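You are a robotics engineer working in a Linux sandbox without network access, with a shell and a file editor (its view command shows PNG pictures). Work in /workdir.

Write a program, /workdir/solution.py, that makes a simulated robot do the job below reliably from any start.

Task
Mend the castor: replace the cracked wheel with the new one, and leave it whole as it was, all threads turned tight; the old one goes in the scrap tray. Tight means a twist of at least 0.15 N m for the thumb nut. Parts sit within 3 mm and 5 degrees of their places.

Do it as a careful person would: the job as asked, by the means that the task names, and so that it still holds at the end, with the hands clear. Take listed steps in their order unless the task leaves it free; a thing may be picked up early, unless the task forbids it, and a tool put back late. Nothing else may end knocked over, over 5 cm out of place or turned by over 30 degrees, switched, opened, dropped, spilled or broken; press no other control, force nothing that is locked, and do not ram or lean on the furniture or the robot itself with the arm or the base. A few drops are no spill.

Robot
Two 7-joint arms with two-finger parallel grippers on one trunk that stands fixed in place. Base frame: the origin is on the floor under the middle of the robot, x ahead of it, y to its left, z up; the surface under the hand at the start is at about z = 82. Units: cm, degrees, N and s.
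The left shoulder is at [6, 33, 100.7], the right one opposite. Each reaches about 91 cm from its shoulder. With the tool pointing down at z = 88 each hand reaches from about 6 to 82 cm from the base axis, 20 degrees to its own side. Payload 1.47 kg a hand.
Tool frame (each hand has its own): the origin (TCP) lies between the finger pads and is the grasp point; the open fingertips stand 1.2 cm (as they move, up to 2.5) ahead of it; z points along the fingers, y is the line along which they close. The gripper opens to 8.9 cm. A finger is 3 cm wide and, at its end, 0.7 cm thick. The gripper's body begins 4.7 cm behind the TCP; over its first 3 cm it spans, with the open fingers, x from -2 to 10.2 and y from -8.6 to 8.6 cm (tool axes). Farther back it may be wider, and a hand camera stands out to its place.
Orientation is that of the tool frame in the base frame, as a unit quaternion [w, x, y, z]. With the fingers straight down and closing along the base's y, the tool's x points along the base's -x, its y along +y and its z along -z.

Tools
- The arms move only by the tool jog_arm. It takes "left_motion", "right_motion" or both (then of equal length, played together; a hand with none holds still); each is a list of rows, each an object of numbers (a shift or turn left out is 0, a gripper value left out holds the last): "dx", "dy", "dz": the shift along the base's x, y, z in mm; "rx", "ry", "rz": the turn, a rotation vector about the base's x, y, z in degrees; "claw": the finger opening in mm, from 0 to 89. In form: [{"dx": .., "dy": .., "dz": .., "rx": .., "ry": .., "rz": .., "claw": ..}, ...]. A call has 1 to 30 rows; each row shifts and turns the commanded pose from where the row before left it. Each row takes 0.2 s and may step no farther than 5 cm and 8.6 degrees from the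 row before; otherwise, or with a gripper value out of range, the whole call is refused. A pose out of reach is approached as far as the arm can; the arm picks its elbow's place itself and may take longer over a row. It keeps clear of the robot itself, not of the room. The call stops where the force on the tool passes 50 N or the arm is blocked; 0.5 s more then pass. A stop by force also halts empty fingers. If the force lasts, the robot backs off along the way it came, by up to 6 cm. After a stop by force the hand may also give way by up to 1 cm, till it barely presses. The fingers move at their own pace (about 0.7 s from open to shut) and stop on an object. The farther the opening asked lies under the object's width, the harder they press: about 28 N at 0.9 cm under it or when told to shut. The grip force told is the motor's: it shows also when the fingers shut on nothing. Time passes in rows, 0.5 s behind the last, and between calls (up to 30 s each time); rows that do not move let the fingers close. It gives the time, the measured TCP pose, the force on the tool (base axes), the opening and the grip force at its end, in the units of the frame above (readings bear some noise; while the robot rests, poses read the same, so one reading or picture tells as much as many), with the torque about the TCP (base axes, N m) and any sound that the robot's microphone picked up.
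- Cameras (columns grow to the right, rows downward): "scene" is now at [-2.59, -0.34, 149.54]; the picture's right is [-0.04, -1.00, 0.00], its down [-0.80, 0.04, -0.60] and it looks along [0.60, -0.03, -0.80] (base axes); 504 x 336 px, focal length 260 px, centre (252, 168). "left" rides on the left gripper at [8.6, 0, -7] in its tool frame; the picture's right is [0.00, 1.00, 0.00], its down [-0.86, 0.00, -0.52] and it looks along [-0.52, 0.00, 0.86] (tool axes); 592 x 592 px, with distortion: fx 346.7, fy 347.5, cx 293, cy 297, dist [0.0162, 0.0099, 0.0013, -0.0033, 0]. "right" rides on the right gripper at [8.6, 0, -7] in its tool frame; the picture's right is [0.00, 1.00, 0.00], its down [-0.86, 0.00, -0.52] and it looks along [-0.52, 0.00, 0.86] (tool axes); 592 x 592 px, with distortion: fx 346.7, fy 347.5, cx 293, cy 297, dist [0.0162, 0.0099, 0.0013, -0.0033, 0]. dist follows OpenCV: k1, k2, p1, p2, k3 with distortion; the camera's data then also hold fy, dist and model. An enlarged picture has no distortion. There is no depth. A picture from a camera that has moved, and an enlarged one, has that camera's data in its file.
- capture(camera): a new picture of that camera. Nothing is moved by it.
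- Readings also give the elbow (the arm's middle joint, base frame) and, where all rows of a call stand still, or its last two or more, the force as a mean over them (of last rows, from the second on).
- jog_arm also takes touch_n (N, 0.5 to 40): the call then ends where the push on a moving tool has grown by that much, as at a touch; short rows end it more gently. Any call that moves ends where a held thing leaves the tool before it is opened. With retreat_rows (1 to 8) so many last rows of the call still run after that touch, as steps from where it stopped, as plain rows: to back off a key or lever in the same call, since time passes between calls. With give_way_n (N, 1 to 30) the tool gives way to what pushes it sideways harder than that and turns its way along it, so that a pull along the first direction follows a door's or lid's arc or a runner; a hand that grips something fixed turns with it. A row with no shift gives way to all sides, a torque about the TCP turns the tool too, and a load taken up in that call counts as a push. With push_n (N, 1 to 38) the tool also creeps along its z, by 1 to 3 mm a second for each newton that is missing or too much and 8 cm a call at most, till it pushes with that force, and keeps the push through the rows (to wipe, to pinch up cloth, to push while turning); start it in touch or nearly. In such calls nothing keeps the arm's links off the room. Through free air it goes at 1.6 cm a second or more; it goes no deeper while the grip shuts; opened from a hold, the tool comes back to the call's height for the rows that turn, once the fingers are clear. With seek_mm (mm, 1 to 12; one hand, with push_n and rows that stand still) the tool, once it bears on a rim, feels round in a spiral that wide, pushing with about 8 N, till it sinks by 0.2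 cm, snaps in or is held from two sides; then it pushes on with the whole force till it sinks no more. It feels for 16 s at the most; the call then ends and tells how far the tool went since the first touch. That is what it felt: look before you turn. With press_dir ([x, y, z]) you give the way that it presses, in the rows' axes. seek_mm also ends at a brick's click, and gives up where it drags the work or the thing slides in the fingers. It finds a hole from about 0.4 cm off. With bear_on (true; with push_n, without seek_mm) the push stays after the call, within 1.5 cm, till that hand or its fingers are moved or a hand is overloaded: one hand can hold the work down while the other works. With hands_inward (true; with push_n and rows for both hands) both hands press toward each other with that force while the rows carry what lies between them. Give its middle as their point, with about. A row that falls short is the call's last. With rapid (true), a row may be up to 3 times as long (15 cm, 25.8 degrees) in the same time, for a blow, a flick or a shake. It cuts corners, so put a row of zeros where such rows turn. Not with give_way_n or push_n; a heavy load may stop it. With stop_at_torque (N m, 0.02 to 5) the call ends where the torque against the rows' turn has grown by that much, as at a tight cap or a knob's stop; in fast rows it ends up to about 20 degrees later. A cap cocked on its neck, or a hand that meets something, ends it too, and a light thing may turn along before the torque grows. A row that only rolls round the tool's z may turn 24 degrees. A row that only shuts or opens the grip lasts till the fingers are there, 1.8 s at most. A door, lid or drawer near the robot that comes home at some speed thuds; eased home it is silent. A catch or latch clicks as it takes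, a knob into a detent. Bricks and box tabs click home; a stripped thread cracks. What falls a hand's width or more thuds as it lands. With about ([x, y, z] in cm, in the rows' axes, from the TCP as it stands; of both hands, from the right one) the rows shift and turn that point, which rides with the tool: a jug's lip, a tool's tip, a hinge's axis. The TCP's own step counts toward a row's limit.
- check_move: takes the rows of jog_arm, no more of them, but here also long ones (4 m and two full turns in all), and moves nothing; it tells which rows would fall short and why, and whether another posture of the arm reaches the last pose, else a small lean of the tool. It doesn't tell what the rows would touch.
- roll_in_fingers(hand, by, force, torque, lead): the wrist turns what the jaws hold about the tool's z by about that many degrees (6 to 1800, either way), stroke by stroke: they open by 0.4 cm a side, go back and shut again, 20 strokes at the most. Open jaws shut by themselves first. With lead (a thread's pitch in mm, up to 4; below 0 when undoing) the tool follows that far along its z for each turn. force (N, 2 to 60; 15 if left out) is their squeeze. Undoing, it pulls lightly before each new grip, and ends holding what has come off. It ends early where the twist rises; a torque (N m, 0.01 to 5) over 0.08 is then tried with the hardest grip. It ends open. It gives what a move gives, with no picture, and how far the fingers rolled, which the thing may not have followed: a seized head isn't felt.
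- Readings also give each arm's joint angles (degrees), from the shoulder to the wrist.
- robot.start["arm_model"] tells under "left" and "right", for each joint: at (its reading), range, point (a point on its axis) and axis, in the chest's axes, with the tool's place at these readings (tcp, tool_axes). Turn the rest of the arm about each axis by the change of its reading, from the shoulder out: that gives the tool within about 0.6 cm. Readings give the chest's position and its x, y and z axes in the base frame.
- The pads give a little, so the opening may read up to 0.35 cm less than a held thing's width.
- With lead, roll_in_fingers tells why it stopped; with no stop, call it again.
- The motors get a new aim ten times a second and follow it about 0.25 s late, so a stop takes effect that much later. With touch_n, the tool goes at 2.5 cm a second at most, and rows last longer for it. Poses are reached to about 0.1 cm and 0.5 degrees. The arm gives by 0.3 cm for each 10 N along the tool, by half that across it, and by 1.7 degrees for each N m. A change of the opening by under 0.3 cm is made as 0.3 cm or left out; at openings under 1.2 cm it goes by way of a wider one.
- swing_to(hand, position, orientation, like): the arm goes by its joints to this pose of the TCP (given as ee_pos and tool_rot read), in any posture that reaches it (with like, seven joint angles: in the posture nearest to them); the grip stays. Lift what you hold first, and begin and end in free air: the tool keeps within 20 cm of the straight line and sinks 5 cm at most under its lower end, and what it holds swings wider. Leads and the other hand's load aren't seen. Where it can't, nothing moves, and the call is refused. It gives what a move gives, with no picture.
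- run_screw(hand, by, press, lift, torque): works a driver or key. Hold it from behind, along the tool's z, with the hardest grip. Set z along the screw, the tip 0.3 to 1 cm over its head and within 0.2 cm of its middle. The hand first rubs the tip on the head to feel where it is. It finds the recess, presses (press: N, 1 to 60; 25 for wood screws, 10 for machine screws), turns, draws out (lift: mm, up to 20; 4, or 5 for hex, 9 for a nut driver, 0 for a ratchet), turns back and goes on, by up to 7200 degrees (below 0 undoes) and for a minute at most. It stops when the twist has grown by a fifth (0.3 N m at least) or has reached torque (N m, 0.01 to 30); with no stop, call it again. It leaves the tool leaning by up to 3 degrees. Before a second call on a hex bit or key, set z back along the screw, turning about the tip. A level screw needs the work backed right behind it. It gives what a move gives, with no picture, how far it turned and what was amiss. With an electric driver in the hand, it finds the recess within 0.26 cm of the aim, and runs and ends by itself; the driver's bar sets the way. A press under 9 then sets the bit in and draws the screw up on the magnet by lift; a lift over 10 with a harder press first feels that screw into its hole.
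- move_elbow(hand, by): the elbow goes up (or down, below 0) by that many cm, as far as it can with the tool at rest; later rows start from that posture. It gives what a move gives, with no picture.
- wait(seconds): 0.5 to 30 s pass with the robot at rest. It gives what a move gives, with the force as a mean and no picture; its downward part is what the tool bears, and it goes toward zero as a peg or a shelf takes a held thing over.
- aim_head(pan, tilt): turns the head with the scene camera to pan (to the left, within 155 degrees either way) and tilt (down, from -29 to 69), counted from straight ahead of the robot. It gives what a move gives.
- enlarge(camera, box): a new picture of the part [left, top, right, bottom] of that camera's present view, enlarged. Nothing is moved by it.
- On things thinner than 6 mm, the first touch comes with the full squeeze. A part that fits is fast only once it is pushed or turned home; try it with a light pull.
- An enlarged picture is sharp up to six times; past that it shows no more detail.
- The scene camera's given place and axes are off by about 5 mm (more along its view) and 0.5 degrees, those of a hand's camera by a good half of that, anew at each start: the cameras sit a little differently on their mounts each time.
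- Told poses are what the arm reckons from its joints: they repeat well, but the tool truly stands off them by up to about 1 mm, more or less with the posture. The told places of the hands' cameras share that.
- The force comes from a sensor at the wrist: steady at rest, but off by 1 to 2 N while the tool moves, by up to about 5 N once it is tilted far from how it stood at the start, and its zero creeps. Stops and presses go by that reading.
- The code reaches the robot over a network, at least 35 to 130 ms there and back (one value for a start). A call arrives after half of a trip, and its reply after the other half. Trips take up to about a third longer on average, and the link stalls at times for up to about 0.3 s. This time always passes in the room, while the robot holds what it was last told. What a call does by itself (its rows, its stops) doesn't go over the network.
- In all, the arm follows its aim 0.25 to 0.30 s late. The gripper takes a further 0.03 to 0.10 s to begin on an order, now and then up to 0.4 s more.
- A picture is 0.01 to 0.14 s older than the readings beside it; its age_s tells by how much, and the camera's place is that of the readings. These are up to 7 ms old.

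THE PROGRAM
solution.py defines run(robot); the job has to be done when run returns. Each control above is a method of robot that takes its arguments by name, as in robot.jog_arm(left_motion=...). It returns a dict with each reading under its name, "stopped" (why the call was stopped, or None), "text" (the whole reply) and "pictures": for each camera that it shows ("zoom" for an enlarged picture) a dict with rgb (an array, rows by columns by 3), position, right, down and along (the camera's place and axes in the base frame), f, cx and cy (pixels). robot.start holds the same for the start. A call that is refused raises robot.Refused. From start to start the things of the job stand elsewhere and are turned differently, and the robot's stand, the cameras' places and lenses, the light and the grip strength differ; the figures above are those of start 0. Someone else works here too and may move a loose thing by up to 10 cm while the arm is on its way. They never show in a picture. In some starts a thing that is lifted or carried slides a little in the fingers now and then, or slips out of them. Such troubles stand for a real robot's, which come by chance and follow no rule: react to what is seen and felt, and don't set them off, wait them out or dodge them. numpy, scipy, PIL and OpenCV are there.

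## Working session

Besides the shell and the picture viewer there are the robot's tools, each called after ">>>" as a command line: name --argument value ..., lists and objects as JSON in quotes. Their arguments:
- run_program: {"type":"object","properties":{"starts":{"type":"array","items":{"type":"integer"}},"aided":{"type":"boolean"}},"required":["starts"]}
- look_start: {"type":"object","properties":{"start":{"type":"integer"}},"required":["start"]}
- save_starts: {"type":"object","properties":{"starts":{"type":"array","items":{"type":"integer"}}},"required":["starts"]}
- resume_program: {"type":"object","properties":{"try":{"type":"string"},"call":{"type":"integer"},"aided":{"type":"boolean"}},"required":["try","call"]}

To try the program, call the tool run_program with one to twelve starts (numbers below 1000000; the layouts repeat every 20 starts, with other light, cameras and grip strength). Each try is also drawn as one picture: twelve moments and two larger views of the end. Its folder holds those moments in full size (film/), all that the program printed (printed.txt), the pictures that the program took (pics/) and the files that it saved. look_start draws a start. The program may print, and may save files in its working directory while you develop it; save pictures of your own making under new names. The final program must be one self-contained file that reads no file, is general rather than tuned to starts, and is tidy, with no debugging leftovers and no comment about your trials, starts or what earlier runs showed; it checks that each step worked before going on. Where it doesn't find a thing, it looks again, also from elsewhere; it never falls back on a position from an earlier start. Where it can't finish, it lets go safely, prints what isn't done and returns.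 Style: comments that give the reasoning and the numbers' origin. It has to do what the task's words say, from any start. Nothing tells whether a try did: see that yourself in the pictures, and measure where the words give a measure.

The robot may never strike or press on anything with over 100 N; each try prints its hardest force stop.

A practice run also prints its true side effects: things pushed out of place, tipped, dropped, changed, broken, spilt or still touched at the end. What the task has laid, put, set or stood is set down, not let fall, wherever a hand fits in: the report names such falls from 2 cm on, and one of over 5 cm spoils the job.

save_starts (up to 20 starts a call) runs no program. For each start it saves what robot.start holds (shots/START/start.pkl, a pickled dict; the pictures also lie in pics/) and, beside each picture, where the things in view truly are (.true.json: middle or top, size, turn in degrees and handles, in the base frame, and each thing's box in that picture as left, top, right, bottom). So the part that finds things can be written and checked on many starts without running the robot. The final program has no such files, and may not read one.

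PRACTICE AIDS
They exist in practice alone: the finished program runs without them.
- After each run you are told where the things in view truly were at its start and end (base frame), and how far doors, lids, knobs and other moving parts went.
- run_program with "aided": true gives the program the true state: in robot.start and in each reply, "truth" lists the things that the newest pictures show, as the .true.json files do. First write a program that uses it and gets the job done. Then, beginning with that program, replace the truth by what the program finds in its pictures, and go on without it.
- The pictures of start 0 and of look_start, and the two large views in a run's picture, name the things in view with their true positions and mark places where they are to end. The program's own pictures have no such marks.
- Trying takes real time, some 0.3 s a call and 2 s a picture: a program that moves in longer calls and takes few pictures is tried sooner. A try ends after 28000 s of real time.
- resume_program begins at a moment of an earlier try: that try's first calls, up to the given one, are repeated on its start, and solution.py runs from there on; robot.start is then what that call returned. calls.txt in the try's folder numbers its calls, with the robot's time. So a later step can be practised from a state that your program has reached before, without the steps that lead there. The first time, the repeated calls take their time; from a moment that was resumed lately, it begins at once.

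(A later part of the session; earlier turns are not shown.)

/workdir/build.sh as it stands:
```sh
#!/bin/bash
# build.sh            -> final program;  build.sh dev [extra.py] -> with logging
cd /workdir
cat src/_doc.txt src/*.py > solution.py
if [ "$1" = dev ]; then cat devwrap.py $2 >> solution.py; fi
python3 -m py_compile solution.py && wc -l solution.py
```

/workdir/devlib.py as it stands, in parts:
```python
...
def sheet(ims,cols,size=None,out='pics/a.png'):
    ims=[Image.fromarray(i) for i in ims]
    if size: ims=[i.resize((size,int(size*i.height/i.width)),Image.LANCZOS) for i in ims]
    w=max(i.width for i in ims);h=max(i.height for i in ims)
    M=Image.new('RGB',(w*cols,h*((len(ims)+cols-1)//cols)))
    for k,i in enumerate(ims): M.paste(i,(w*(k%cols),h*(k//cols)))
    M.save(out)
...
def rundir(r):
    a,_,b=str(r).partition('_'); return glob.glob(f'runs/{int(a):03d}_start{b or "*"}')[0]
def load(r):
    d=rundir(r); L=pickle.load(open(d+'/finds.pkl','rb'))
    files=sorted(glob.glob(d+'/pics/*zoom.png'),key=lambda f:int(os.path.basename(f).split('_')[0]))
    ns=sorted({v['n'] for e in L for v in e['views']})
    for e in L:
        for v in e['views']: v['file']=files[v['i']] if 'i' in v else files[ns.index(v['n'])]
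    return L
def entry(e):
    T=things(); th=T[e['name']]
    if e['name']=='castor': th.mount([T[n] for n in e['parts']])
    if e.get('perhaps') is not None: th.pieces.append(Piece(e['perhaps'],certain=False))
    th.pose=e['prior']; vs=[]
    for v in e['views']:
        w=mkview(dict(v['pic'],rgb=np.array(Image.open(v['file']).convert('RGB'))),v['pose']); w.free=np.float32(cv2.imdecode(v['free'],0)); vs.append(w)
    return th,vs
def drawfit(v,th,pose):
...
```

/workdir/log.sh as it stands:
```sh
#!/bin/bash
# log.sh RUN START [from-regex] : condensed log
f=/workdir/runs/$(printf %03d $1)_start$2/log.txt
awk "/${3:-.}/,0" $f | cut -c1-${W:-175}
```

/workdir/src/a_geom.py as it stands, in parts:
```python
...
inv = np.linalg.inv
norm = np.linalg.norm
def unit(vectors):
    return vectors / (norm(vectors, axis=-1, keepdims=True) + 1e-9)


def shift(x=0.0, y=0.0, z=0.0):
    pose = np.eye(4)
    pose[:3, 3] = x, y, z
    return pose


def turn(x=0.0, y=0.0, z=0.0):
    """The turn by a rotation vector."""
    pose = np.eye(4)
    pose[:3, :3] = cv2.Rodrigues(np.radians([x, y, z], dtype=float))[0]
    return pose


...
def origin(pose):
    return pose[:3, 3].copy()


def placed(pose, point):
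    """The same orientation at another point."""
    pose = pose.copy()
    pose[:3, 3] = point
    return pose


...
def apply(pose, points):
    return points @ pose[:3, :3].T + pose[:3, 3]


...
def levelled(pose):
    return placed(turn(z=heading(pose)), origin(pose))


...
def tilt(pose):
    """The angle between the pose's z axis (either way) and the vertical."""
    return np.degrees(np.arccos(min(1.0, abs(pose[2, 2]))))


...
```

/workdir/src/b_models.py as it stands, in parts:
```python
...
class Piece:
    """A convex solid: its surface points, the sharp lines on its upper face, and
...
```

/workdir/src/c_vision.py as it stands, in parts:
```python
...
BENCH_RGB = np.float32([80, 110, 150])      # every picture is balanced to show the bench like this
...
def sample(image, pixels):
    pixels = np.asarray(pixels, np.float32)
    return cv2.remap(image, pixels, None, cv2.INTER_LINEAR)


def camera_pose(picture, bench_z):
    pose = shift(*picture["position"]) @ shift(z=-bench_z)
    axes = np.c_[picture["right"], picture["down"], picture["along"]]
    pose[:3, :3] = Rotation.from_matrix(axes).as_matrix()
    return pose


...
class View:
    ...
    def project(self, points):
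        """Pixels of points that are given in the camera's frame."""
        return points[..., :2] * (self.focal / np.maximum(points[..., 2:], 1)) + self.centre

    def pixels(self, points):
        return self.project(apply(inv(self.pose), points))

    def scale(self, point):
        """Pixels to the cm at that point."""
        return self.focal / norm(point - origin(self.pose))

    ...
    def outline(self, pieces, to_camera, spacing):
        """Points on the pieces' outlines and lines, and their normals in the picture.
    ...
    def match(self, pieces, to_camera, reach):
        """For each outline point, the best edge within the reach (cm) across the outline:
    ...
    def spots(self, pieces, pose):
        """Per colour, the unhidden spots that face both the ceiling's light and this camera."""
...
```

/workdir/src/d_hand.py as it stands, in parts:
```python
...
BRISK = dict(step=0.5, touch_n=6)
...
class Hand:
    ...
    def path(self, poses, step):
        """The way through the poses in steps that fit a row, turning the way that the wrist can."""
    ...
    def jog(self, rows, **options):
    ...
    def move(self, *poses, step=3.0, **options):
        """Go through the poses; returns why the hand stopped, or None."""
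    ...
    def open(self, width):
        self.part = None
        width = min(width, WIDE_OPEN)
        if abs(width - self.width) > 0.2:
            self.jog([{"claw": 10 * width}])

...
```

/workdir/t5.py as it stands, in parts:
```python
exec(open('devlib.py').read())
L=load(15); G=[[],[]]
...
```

>>> resume_program --try "019_start18" --call 95 --aided true

```text
start 18: the program ran to its end; ended at 369 s after 5 calls; force stops 0; side effects: wh cover is still touched; picture: runs/021_start18/film.png
truly, at the start (base frame, cm): wheel middle [57.7, -13.6, 83.1], turned 106.0 degrees; black cover plate middle [55.0, 1.2, 87.3], turned -45.0 degrees; thumb nut middle [53.7, 0.0, 88.5], turned -45.0 degrees; cracked wheel middle [53.7, 0.0, 85.8], turned -45.0 degrees; scrap top [41.0, 12.7, 82.4], turned -45.0 degrees; castor housing middle [54.4, 0.7, 85.4], turned -45.0 degrees; scrap tray middle [41.0, 12.7, 83.2], turned -45.0 degrees; sharpener crank middle [53.3, 35.8, 93.2], turned to 0.0 degrees (shut 0.0, open 360.0); pen pot middle [61.5, 13.4, 86.9], turned 135.0 degrees; sponge middle [72.8, 2.1, 83.6]
truly, at the end (base frame, cm): wheel middle [57.7, -13.6, 83.1], turned 106.0 degrees; black cover plate middle [48.6, -10.8, 83.9], turned -45.0 degrees; cracked wheel middle [53.7, 0.0, 85.8], turned -45.0 degrees; scrap top [41.0, 12.7, 82.4], turned -45.0 degrees; castor housing middle [54.4, 0.7, 85.4], turned -45.0 degrees; scrap tray middle [41.0, 12.7, 83.2], turned -45.0 degrees; sponge middle [72.8, 2.1, 83.6]; black binder clip middle [85.8, -13.2, 82.7], turned 155.0 degrees; black binder clip arm middle [86.2, -12.5, 83.4], turned to -0.0 degrees (shut 0.0, open 30.0)
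truly, parts that move: sharpener crank turns from 0 (shut) to 360 (open) degrees: 0 at the start, 0 to 0 on the way, 0 at the end; silver binder clip arm turns from 0 (shut) to 30 (open) degrees: -0 at the start, -0 to -0 on the way, -0 at the end; black binder clip arm turns from 0 (shut) to 30 (open) degrees: -0 at the start, -0 to -0 on the way, -0 at the end
 DONE 0 
END robot time 369.1 calls 3 pics 1 cpu 0
```

```bash
cd /workdir && W=700 ./log.sh 21 18 | head; ls runs/021_start18/pics; python3 - <<'EOF'
from PIL import Image
import glob
fs=sorted(glob.glob('/workdir/runs/021_start18/pics/*zoom.png'))+sorted(glob.glob('/workdir/runs/021_start18/pics/*left.png'))[-1:]
ims=[Image.open(f) for f in fs]
m=Image.new('RGB',(sum(i.width for i in ims),max(i.height for i in ims)));x=0
for i in ims: m.paste(i,(x,0)); x+=i.width
m.save('/workdir/pics/b.png')
EOF
```

```text
{'stopped': None, 'time': 366.0, 'left_ee_pos': [48.64, -10.74, 85.89], 'left_tool_rot': [0.003, -0.38, 0.925, -0.003], 'left_ft_force': [1.3, 0.7, 5.8], 'left_ft_torque': [0.23, -0.06, -0.02], 'left_grip_width': 5.0, 'left_grip_force': 27.7, 'left_joint angles': [70.1, 36.8, -31.3, 89.3, 21.0, 59.3, -102.0], 'left_elbow': [15.8, 14.0, 121.52], 'right_ee_pos': [26.14, -41.16, 111.8], 'right_tool_rot': [0.0, 0.002, 1.0, 0.001], 'right_ft_force': [0.0, 0.2, -0.1], 'right_ft_torque': [-0.05, -0.03, 0.0], 'right_grip_width': 8.88, 'right_grip_force': 0.0, 'right_joint angles': [49.4, -66.2, -28.2, 127.7, -27.9, 113.0, -154.3], 'right_elbow': [-8.29, -53.6, 116.81], "left joints allow a turn abou
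{'left_ee_pos': [48.63, -10.75, 85.89], 'left_tool_rot': [0.003, -0.38, 0.925, -0.003], 'left_ft_force': [1.1, 0.5, 5.5], 'left_mean force': [1.26, 0.58, 5.6], 'left_ft_torque': [0.23, -0.11, -0.02], 'left_grip_width': 5.0, 'left_grip_force': 28.0, 'left_joint angles': [70.1, 36.8, -31.3, 89.3, 21.0, 59.3, -102.0], 'left_elbow': [15.8, 14.0, 121.52]}
117_left.json
117_left.png
118_right.json
118_right.png
120_zoom.json
120_zoom.png
```

View /workdir/pics/b.png

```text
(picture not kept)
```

```bash
cd /workdir && cat > stats.py <<'EOF'
import re,sys,glob,numpy as np,collections
D=collections.defaultdict(list)
for r in sys.argv[1:]:
  for f in sorted(glob.glob(f'runs/{int(r):03d}_*/log.txt')):
    for l in open(f):
        m=re.match(r'  find (.*) \[(\w+)\] v\[([\d, ]+)\] n(\d+): (.*) s([\d.]+) ([\d.]+)s ?(.*)',l)
        if not m: continue
        name,kind,v,n,p,s,t,e=m.groups()
        if int(v.split(',')[0])<9: kind='scene'
        elif kind=='level' and int(n)>90: kind='wide'
        err=re.match(r'ERR (\[.*\]) dyaw (\S+)',e)
        D[name,kind].append((float(s),f.split('/')[1][1:].replace('start',''),v,np.array(eval(err[1])+[float(err[2])]) if err else None,p))
for k,L in sorted(D.items()):
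    ok=sorted([x for x in L if x[0]>0],key=lambda x:x[0]); E=[x for x in ok if x[3] is not None]
    line=f'{k[0][:9]:9} {k[1]:5} n{len(ok):3} none{len(L)-len(ok):2}'
    if ok: line+=f' s med {np.median([x[0] for x in ok]):.2f} low '+' '.join(f'{x[0]:.2f}@{x[1]}:{x[2].split(",")[0]}' for x in ok[:2])
    if E:
        A=np.array([x[3] for x in E]); w=E[np.linalg.norm(A[:,:3],axis=1).argmax()]
        line+=f' | mean {A.mean(0).round(2)[:3]} sd {A.std(0).round(2)} worst {w[3][:3]}@{w[1]}:{w[2].split(",")[0]}'
    print(line)
EOF
python3 stats.py 18 19; grep -h "thumb nut \[hand" runs/01[89]_*/log.txt | cut -c1-170; grep -c seek_mm runs/01[89]_*/log.txt
cat > t6.py <<'EOF'
exec(open('devlib.py').read())
R=collections.defaultdict(list)
for d in sorted(sum([glob.glob(f'runs/{int(r):03d}_*') for r in sys.argv[1:]],[])):
    r=d[5:].replace('start','')
    for e in load(r):
        if e['pose'] is None or e['views'][0]['n']<9: continue
        if e['name']=='castor' and e['views'][0]['n']%4: continue
        th,vs=entry(e)
        for v in vs:
            rgb=cv2.GaussianBlur(v.rgb.astype('f4'),(0,0),1.2)+2
            rr,g,b=rgb.transpose(2,0,1); bl=(b>1.4*rr)&(g>1.1*rr)&(b>60); med=np.median(rgb[bl],axis=0); rgb=rgb*BENCH_RGB/med
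            R['bench','raw'].append((np.log(med[2]/med[0]),np.log(med[1]/med[0]),med[2],bl.mean()))
            for c,P in v.spots(th.pieces,e['pose']):
                px=v.pixels(apply(e['pose'],P))[None]; fr=sample(v.free,px)[0]>0.5
                if not fr.any(): continue
                x=np.median(sample(rgb,px)[0][fr],axis=0); l=np.log(x)
                R[e['name'],c].append((l[2]-l[0],l[1]-(l[0]+l[2])/2,np.log(x.mean()/BENCH_RGB.mean()),sample(v.colours[c],px)[0][fr].mean()))
for k,A in sorted(R.items()):
    A=np.array(A); q=lambda i:np.percentile(A[:,i],[0,5,50,95,100]).round(2)
    print(k,len(A),'blue',q(0),'green',q(1),'bright',q(2),'share',q(3)[:3])
EOF
python3 t6.py 18 19
```

```text
castor    None  n 45 none 0 s med 0.87 low 0.81@19_18:18 0.82@19_4:16 | mean [ 0.04 -0.02  0.09] sd [0.21 0.17 0.23 0.19] worst [0.36 0.37 0.32]@18_0:20
castor    level n183 none 0 s med 0.94 low 0.84@19_4:30 0.86@19_4:199 | mean [ 0.02 -0.02  0.  ] sd [0.04 0.04 0.   0.27] worst [-0.09 -0.1  -0.  ]@19_6:137
castor    scene n  8 none 0 s med 0.81 low 0.70@19_18:4 0.78@19_4:4 | mean [ 0.5  -0.59  0.  ] sd [0. 0. 0. 0.] worst [ 0.5  -0.59 -0.  ]@19_2:4
cover pla free  n  8 none 0 s med 0.90 low 0.82@19_3:221 0.85@19_4:78 | mean [ 0.03  0.01 -0.03] sd [0.03 0.04 0.03 0.23] worst [ 0.07  0.03 -0.09]@19_18:102
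cover pla hand  n  7 none 0 s med 0.97 low 0.96@19_2:140 0.96@19_6:147 | mean [-0.03 -0.03  0.06] sd [0.03 0.05 0.03 0.28] worst [-0.06 -0.13  0.08]@18_1:133
cover pla level n 26 none 0 s med 1.00 low 0.96@18_0:150 0.98@19_6:80 | mean [-0.01 -0.02 -0.01] sd [0.03 0.07 0.02 0.38] worst [-0.06 -0.21  0.  ]@18_1:125
cover pla stud  n 24 none 0 s med 0.82 low 0.76@19_5:69 0.76@19_6:69 | mean [ 0.   -0.02  0.01] sd [0.04 0.05 0.04 0.3 ] worst [ 0.04 -0.14  0.06]@18_1:141
cracked w hand  n 10 none 0 s med 0.94 low 0.93@19_18:125 0.93@19_4:116 | mean [-0.02 -0.02  0.03] sd [0.05 0.06 0.04 0.  ] worst [-0.14  0.05  0.03]@19_4:116
cracked w level n  8 none 0 s med 0.94 low 0.92@19_5:103 0.93@19_3:151 | mean [-0.01  0.    0.  ] sd [0.02 0.05 0.   0.  ] worst [-0.02  0.08 -0.  ]@18_0:103
cracked w stud  n 16 none 0 s med 0.86 low 0.80@19_18:120 0.80@19_2:87 | mean [ 0.01 -0.03 -0.04] sd [0.04 0.04 0.01 0.  ] worst [-0.07 -0.11 -0.04]@19_6:84
new wheel free  n  2 none 0 s med 0.86 low 0.86@19_3:166 0.87@19_3:172 | mean [ 0.06 -0.06 -0.13] sd [0.02 0.02 0.03 0.  ] worst [ 0.08 -0.08 -0.16]@19_3:166
new wheel hand  n  8 none 0 s med 0.93 low 0.92@19_18:147 0.93@18_1:115 | mean [ 0.04  0.   -0.01] sd [0.05 0.05 0.03 0.  ] worst [ 0.14 -0.01  0.03]@19_5:113
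new wheel level n 23 none 2 s med 0.96 low 0.89@19_3:180 0.92@19_4:132 | mean [-0.   -0.03 -0.01] sd [0.05 0.03 0.02 0.  ] worst [-0.09 -0.09 -0.01]@19_6:111
new wheel scene n  8 none 0 s med 0.78 low 0.64@19_18:4 0.72@18_0:4 | mean [ 0.19 -0.07 -0.01] sd [0.42 0.41 0.   0.  ] worst [ 0.58 -0.71 -0.01]@19_2:4
new wheel stud  n  8 none 0 s med 0.90 low 0.85@19_6:137 0.89@18_0:121 | mean [ 0.01 -0.01 -0.06] sd [0.04 0.07 0.04 0.  ] worst [ 0.03  0.09 -0.11]@19_18:155
new wheel wide  n  2 none 0 s med 0.95 low 0.94@19_2:109 0.97@19_6:116 | mean [ 0.    0.   -0.01] sd [0.02 0.03 0.   0.  ] worst [ 0.02 -0.03 -0.01]@19_2:109
scrap tra level n 26 none 0 s med 1.00 low 0.61@18_0:94 0.64@19_6:94 | mean [0.04 0.01 0.05] sd [ 0.11  0.06  0.   24.03] worst [ 0.52 -0.07  0.05]@19_6:94
scrap tra scene n  8 none 0 s med 0.99 low 0.79@19_18:4 0.80@18_0:4 | mean [0.15 0.26 0.05] sd [0.46 0.45 0.   1.23] worst [0.98 1.03 0.05]@18_1:4
thumb nut free  n  4 none 0 s med 0.92 low 0.84@19_18:196 0.86@19_18:219 | mean [ 0.02  0.05 -0.08] sd [0.02 0.01 0.01 0.  ] worst [ 0.03  0.06 -0.08]@19_18:202
thumb nut hand  n  9 none 0 s med 0.91 low 0.56@19_18:186 0.59@19_18:237 | mean [ 0.21  0.03 -0.17] sd [0.08 0.09 0.03 0.  ] worst [ 0.34 -0.05 -0.2 ]@19_2:157
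thumb nut level n 28 none 2 s med 0.99 low 0.90@19_4:170 0.97@19_18:178 | mean [-0.01 -0.01  0.04] sd [0.04 0.06 0.03 0.  ] worst [-0.   -0.16  0.05]@18_1:143
thumb nut stud  n104 none 0 s med 0.99 low 0.92@19_2:50 0.92@19_3:99 | mean [ 0.02 -0.01 -0.03] sd [0.04 0.05 0.04 0.  ] worst [ 0.11  0.12 -0.02]@18_0:192
thumb nut wide  n  2 none 0 s med 0.87 low 0.84@19_4:169 0.90@19_18:177 | mean [ 0.   -0.04  0.05] sd [0.02 0.01 0.   0.  ] worst [-0.02 -0.05  0.05]@19_4:169
  find thumb nut [hand] v[185] n169: [48.23, 2.13, 8.52] h-70.6 t2.5 s0.92 0.1s ERR [0.23, 0.03, -0.18] dyaw 0.0 truetilt 0
  find thumb nut [hand] v[151] n169: [38.28, 6.93, 8.59] h-59.7 t2.5 s0.96 0.1s ERR [0.18, -0.07, -0.21] dyaw 0.0 truetilt 0
  find thumb nut [hand] v[186] n169: [53.73, 0.02, 8.67] h-5.4 t39.1 s0.56 0.1s ERR [0.03, 0.12, -0.13] dyaw 0.0 truetilt 1
  find thumb nut [hand] v[237] n169: [53.88, 0.21, 8.76] h24.9 t3.1 s0.59 0.1s ERR [0.18, 0.21, -0.14] dyaw 0.0 truetilt 1
  find thumb nut [hand] v[157] n169: [43.24, -13.25, 8.6] h72.2 t2.5 s0.94 0.1s ERR [0.34, -0.05, -0.2] dyaw 0.0 truetilt 0
  find thumb nut [hand] v[241] n169: [48.22, -8.16, 8.57] h111.3 t2.2 s0.90 0.1s ERR [0.22, 0.04, -0.13] dyaw 0.0 truetilt 0
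  find thumb nut [hand] v[182] n169: [53.07, -3.12, 8.62] h-68.4 t3.0 s0.61 0.1s ERR [0.17, 0.08, -0.18] dyaw 0.0 truetilt 1
  find thumb nut [hand] v[149] n169: [38.23, -3.15, 8.63] h-68.9 t2.1 s0.95 0.1s ERR [0.23, -0.05, -0.17] dyaw 0.0 truetilt 0
  find thumb nut [hand] v[165] n169: [43.17, -3.14, 8.58] h-69.5 t2.2 s0.91 0.1s ERR [0.27, -0.04, -0.22] dyaw 0.0 truetilt 0
runs/018_start0/log.txt:0
runs/018_start1/log.txt:1
runs/019_start18/log.txt:2
runs/019_start2/log.txt:1
runs/019_start3/log.txt:1
runs/019_start4/log.txt:1
runs/019_start5/log.txt:3
runs/019_start6/log.txt:1
('bench', 'raw') 419 blue [nan nan nan nan nan] green [nan nan nan nan nan] bright [nan nan nan nan nan] share [0.   0.3  0.57]
('castor', 'dark') 56 blue [0.15 0.16 0.18 0.2  0.2 ] green [-0.05 -0.04 -0.03 -0.02 -0.02] bright [-0.48 -0.45 -0.37 -0.23 -0.18] share [1. 1. 1.]
('castor', 'grey') 40 blue [-0.01 -0.    0.02  0.04  0.16] green [-0.02 -0.01 -0.    0.01  0.02] bright [0.05 0.11 0.3  0.41 0.48] share [1. 1. 1.]
('castor', 'light') 100 blue [0.13 0.13 0.15 0.17 0.19] green [-0.02 -0.02 -0.01 -0.    0.  ] bright [0.43 0.51 0.57 0.78 0.95] share [1. 1. 1.]
('castor', 'orange') 18 blue [-1.15 -1.15 -1.04 -0.99 -0.98] green [-0.07 -0.07 -0.03  0.04  0.04] bright [0.1  0.13 0.23 0.37 0.37] share [1. 1. 1.]
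('cover plate', 'dark') 81 blue [0.14 0.15 0.17 0.19 0.2 ] green [-0.05 -0.04 -0.03 -0.02 -0.02] bright [-0.84 -0.71 -0.39 -0.19 -0.1 ] share [0.92 0.92 1.  ]
('cracked wheel', 'grey') 34 blue [nan nan nan nan nan] green [nan nan nan nan nan] bright [nan nan nan nan nan] share [1. 1. 1.]
('cracked wheel', 'light') 34 blue [nan nan nan nan nan] green [nan nan nan nan nan] bright [nan nan nan nan nan] share [1. 1. 1.]
('new wheel', 'light') 40 blue [0.11 0.13 0.15 0.17 0.18] green [-0.04 -0.02 -0.01  0.    0.  ] bright [0.16 0.39 0.64 0.86 1.06] share [1. 1. 1.]
('new wheel', 'orange') 47 blue [-1.43 -1.39 -1.3  -0.92 -0.85] green [-0.04 -0.03  0.07  0.12  0.15] bright [0.04 0.13 0.27 0.46 0.62] share [0.92 1.   1.  ]
('scrap tray', 'red') 26 blue [-0.74 -0.7  -0.59 -0.4  -0.39] green [-0.43 -0.4  -0.35 -0.24 -0.24] bright [-0.39 -0.33 -0.19 -0.06 -0.01] share [0.71 0.71 0.91]
('thumb nut', 'light') 155 blue [0.11 0.13 0.15 0.16 0.21] green [-0.03 -0.02 -0.01 -0.    0.01] bright [0.06 0.27 0.55 0.93 1.06] share [0.5  0.82 1.  ]
numpy/_core/fromnumeric.py:3860: RuntimeWarning: Mean of empty slice.
  return _methods._mean(a, axis=axis, dtype=dtype,
numpy/_core/_methods.py:136: RuntimeWarning: invalid value encountered in divide
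  ret = um.true_divide(
```

```bash
cd /workdir && cat > t7.py <<'EOF'
exec(open('devlib.py').read())
ims=[]
def crop(im,v,p,r):
    c=v.pixels(origin(p)[None])[0].astype(int); return cv2.resize(im[c[1]-r:c[1]+r,c[0]-r:c[0]+r],(592,592),interpolation=cv2.INTER_CUBIC)
for r,n in (('19_2',157),('19_4',182)):
    for e in load(r):
        if e['views'][0]['n']==n and e['kind']=='hand':
            th,vs=entry(e); v=vs[0]; ims+= [crop(v.rgb,v,e['pose'],90),crop(drawfit(v,th,e['pose']),v,e['pose'],90)]
for e in load('19_6'):
    if e['views'][0]['n'] in (93,94):
        th,vs=entry(e); ims.insert(2 if e['views'][0]['n']==93 else 9,drawfit(vs[0],th,e['pose']))
sheet(ims,3,500)
EOF
python3 t7.py
```

```text
(no output)
```

View /workdir/pics/a.png

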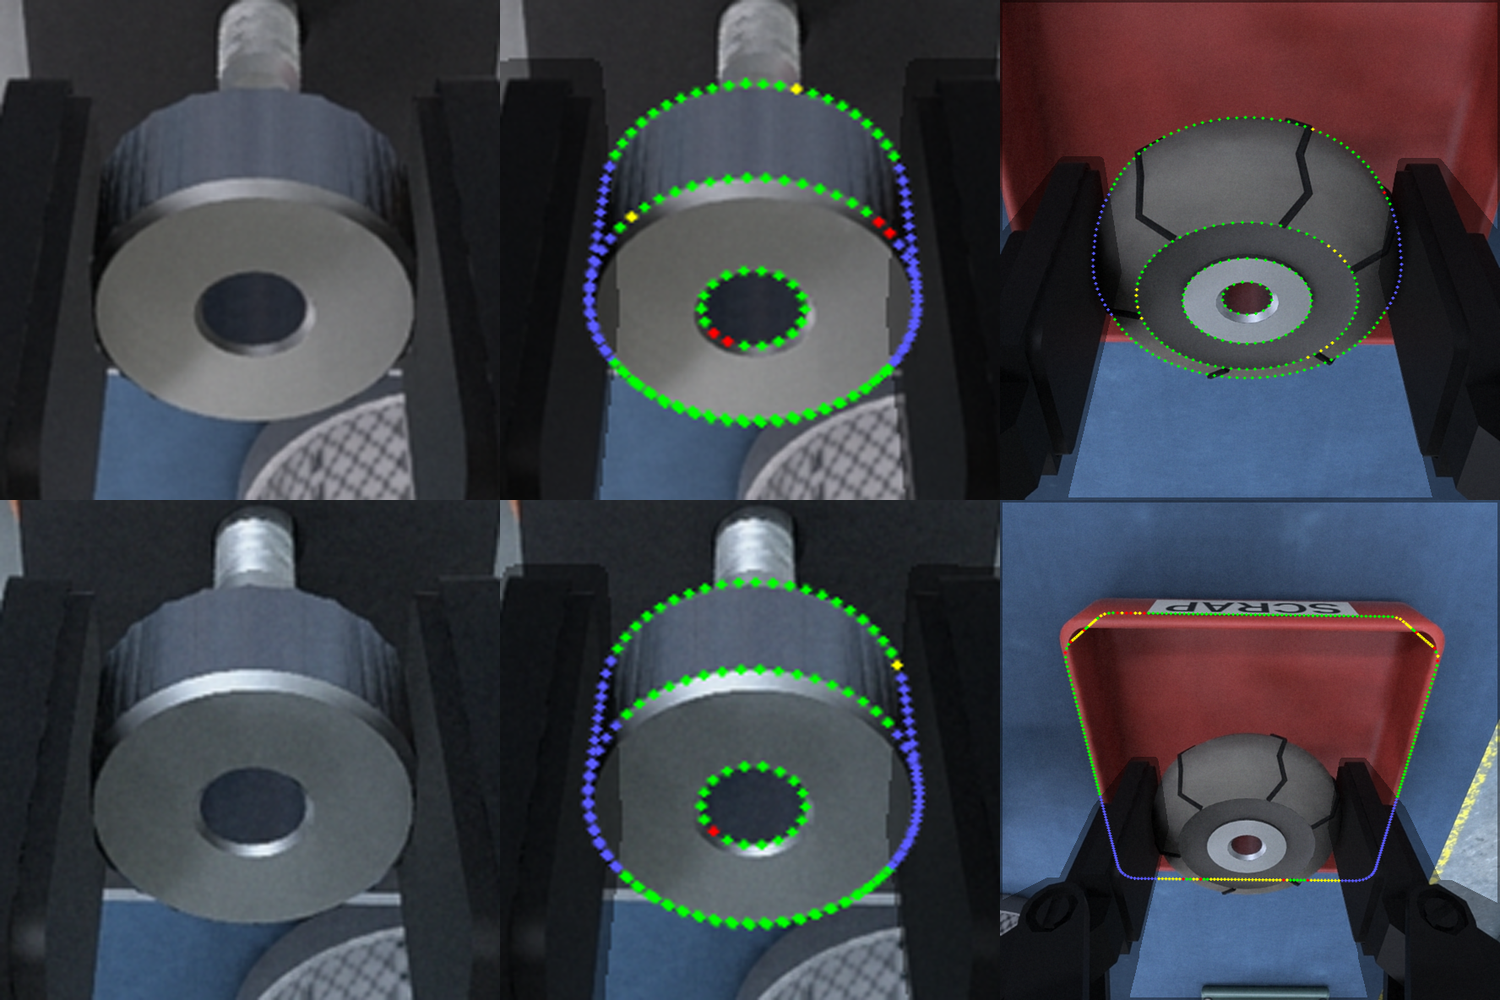

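```bash
cd /workdir && cat > t8.py <<'EOF'
exec(open('devlib.py').read())
from scipy.optimize import least_squares
D=[]
for r in ('18_0','18_1','19_2','19_3','19_4','19_5','19_6','19_18'):
    cnt=collections.Counter()
    for e in load(r):
        if e['name']=='thumb nut' and e['pose'] is not None and e['true'] and tilt(e['pose'])<5 and e['kind']!='free' and e['places'] is not None:
            cnt[e['kind']]+=1
            if cnt[e['kind']]>(2 if e['kind']=='stud' else 3): continue
            th,vs=entry(e); v=vs[0]; T=inv(v.pose)@e['pose']; P,N,off,clear,_=v.match(th.pieces,T,0.08)
            E=v.project(apply(T,P))+N*off[:,None]; ok=clear>0.5
            rad=norm(P[:,:2],axis=1); n_sil=len(v.outline([Piece(th.pieces[0].hull)],T,0.15)[0])
            toward=(P[:,:2]@origin(inv(T))[:2])>0
            cls=np.where(np.arange(len(P))<n_sil,np.where(P[:,2]<-0.6,0,np.where(P[:,2]>0.74,1,np.where(P[:,2]>0.6,2,3))),np.where(rad<0.6,4,np.where(toward,2,-1)))
            ok&=cls>=0
            D.append((e['kind'],v,placed(levelled(e['pose']),np.array(e['true']['centre'])-[0,0,82]),P[ok],N[ok],E[ok],cls[ok]))
def res(x):
    R,zb,rt,H,zt,rh,zh=x[:7]; out=[]
    for i,(kind,v,pose,P,N,E,c) in enumerate(D):
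        d=x[7+3*i:10+3*i]; r=np.choose(c,[R,rt,R,R,rh]); z=np.choose(c,[zb,H,zt,P[:,2],zh])
        Q=np.c_[unit(P[:,:2])*r[:,None],z]; p=pose.copy()
        if kind=='level': p[2,3]=0.75
        if kind=='stud': p[2,3]=6.47
        q=v.pixels(apply(shift(*d)@p,Q)); out+=[((q-E)*N).sum(1)/v.scale(origin(p))/0.02*0.4,d/[.05,.05,.03]]
    return np.concatenate(out)
x=least_squares(res,np.r_[1.4,-.63,1.3,.75,.63,.44,.67,np.zeros(3*len(D))],loss='soft_l1',f_scale=1,max_nfev=25).x
print(len(D),x[:7].round(3))
for k in ('hand','level','stud'): print(k,np.mean([x[7+3*i:10+3*i] for i,d in enumerate(D) if d[0]==k],0).round(3))
EOF
python3 t8.py; grep -h -A3 "> grip \['thumb" runs/01[89]_*/log.txt | grep -o "w[0-9.]* g" | tr '\n' ' '
```

```text
48 [ 1.399 -0.461  1.315  0.764  0.652  0.439  0.701]
hand [-0.017 -0.009  0.004]
level [-0.032 -0.023 -0.009]
stud [-0.006 -0.004  0.012]
w2.75 g w2.75 g w2.75 g w2.76 g w2.76 g w2.76 g w2.8 g w2.8 g w2.67 g w2.67 g w2.67 g w2.76 g w2.76 g w2.73 g w2.81 g w2.77 g w2.81 g w2.81 g w2.81 g w2.81 g w2.81 g w2.68 g w2.68 g w2.71 g w2.79 g w2.79 g w2.76 g w2.76 g w2.76 g w2.79 g 
```

```bash
cd /workdir && cat > x.py <<'EOF'
def _run(robot):
    h=Hand(robot,'right')
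    for k in range(3): h.jog([{'rz':5}]*2, push_n=3, press_dir=[0,0,1])
    h.move(shift(z=3)@h.pose,**BRISK)
    h.move(shift(40,-8,30))
    robot.aim_head(pan=-10,tilt=35)
    for a in (30,55,85):
        h.move(shift(30,-6,44)@turn(y=a))
        p=robot.capture(camera='scene')['pictures']['scene']; q=apply(inv(camera_pose(p,82)),apply(h.pose,np.array([0,0,-2.])))
        u,v=252+260*q[0]/q[2],168+260*q[1]/q[2]
        robot.enlarge(camera='scene',box=[int(u-30),int(v-20),int(u+30),int(v+20)])
EOF
./build.sh dev x.py
```

```text
1346 solution.py
```

>>> resume_program --try "019_start3" --call 63 --aided true

```text
start 3: the program ran to its end; ended at 335 s after 17 calls; force stops 0; side effects: wh nut is still touched; picture: runs/022_start3/film.png
truly, at the start (base frame, cm): wheel middle [42.1, -21.3, 83.1], turned -107.0 degrees; black cover plate middle [49.8, -8.0, 87.3], turned -90.0 degrees; thumb nut middle [48.0, -8.0, 88.5], turned -90.0 degrees; cracked wheel middle [48.0, -8.0, 85.8], turned -90.0 degrees; scrap top [48.0, 10.0, 82.4], turned -90.0 degrees; scrap tray middle [48.0, 10.0, 83.2], turned -90.0 degrees; castor housing middle [49.0, -8.0, 85.4], turned -90.0 degrees; sponge middle [63.0, -20.0, 83.6]; silver binder clip arm middle [63.9, -32.3, 83.4], turned to -0.0 degrees (shut 0.0, open 30.0); black binder clip arm middle [62.1, -39.7, 83.4], turned to -0.0 degrees (shut 0.0, open 30.0); silver binder clip middle [64.0, -33.1, 82.7], turned -170.0 degrees; black binder clip middle [61.3, -40.0, 82.7], turned 110.0 degrees; pen pot middle [63.0, -4.0, 86.9], turned 90.0 degrees; sharpener crank middle [73.0, 17.6, 93.2], turned to 0.0 degrees (shut 0.0, open 360.0)
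truly, at the end (base frame, cm): wheel middle [42.1, -21.3, 83.1], turned -107.0 degrees; black cover plate middle [49.7, -8.0, 87.3], turned -90.0 degrees; thumb nut middle [28.1, -6.0, 125.8], turned -94.0 degrees; cracked wheel middle [48.0, -8.0, 85.8], turned -90.0 degrees; scrap top [48.0, 10.0, 82.4], turned -90.0 degrees
truly, parts that move: silver binder clip arm turns from 0 (shut) to 30 (open) degrees: -0 at the start, -0 to -0 on the way, -0 at the end; black binder clip arm turns from 0 (shut) to 30 (open) degrees: -0 at the start, -0 to -0 on the way, -0 at the end; sharpener crank turns from 0 (shut) to 360 (open) degrees: 0 at the start, 0 to 0 on the way, 0 at the end
 DONE 0 
END robot time 334.6 calls 15 pics 3 cpu 0
```

```bash
cd /workdir && ./log.sh 22 3 | tail -5; cat > zooms.py <<'EOF'
exec(open('devlib.py').read())
fs=sorted(glob.glob(rundir(sys.argv[1])+'/pics/*zoom.png'),key=lambda f:int(os.path.basename(f).split('_')[0]))
if sys.argv[2:]: fs=[fs[int(i)] for i in sys.argv[2:]]
sheet([np.array(Image.open(f).convert('RGB')) for f in fs],min(3,len(fs)),450)
EOF
python3 zooms.py 22
```

```text
  #4 t326 jog_ r n6 {'touch_n': 6} [47.96, -7.94, 94.77] h19.8 t0.6 j7 -166.8 w2.81 g27.8 F[0.2, -0.4, -0.6]  
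  #5 t328 jog_ r n7  [39.98, -8.02, 111.97] h0.1 t0.1 j7 -147.9 w2.81 g28.3 F[-0.1, -0.1, -1.6]  
  #7 t331 jog_ r n6  [30.02, -6.0, 126.0] h-0.1 t30.0 j7 -127.2 w2.81 g27.8 F[-0.2, -0.7, -0.7]  
  #10 t333 jog_ r n4  [30.07, -6.02, 126.0] h0.0 t55.2 j7 -113.9 w2.81 g27.6 F[-0.1, -0.5, -0.7]  
  #13 t335 jog_ r n4  [30.03, -5.97, 126.05] h0.5 t84.9 j7 -104.7 w2.81 g28.0 F[-0.2, -0.6, -0.5]  
```

View /workdir/pics/a.png

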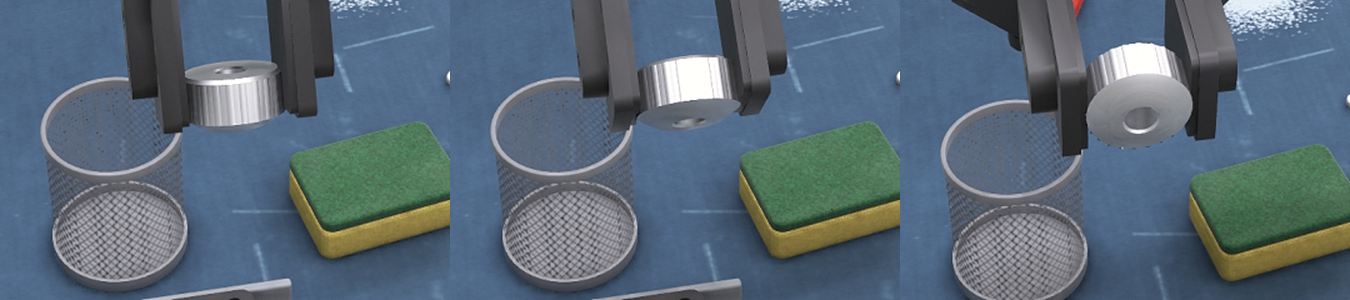

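```bash
cd /workdir && cat > drift.py <<'EOF'
import re,sys,glob,numpy as np
for f in sorted(sum([glob.glob(f'runs/{int(r):03d}_*/log.txt') for r in sys.argv[1:]],[])):
    last=None; ev=[]; out=[]; first=None
    for l in open(f):
        m=re.match(r'  find castor \[level\] v\[(\d+)\] n\d+: (\[.*?\]) h(\S+)',l)
        if m and int(m[1])>9:
            p=np.r_[eval(m[2])[:2],float(m[3])]; first=p if first is None else first
            if last is not None and (np.hypot(*(p-last)[:2])>0.075 or abs(p-last)[2]>0.6): out.append(f"{'+'.join(ev)}{(p-last).round(2).tolist()}")
            last=p; ev=[]
        elif ' roll ' in l: ev.append('undo' if "'by': -" in l else 'TIGHT' if 'asked' in l else 'run')
        elif 'seek_mm' in l: ev.append('seek')
        elif l.startswith('> grip'): ev.append('grip'+l[10:13])
    print(f[5:16],(last-first).round(2),' '.join(out))
EOF
python3 drift.py 18 19
```

```text
018_start0/ [-0.11 -0.07  0.4 ] 
018_start1/ [-0.11  0.14 -1.3 ] TIGHT[-0.07, 0.06, -1.3]
019_start18 [-0.05 -0.06 -0.4 ] 
019_start2/ [-0.2  -0.19  1.4 ] seek[-0.17, -0.18, 1.0]
019_start3/ [-0.12 -0.11  1.2 ] [0.08, 0.05, 0.0]
019_start4/ [-0.13 -0.19  1.1 ] gripove[-0.01, -0.09, 0.5]
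019_start5/ [-0.2  -0.15  1.2 ] seek[-0.13, -0.05, 0.5] seek[-0.09, -0.03, 0.4] run[-0.1, -0.01, 0.2]
019_start6/ [-0.05 -0.05  0.4 ] 
```

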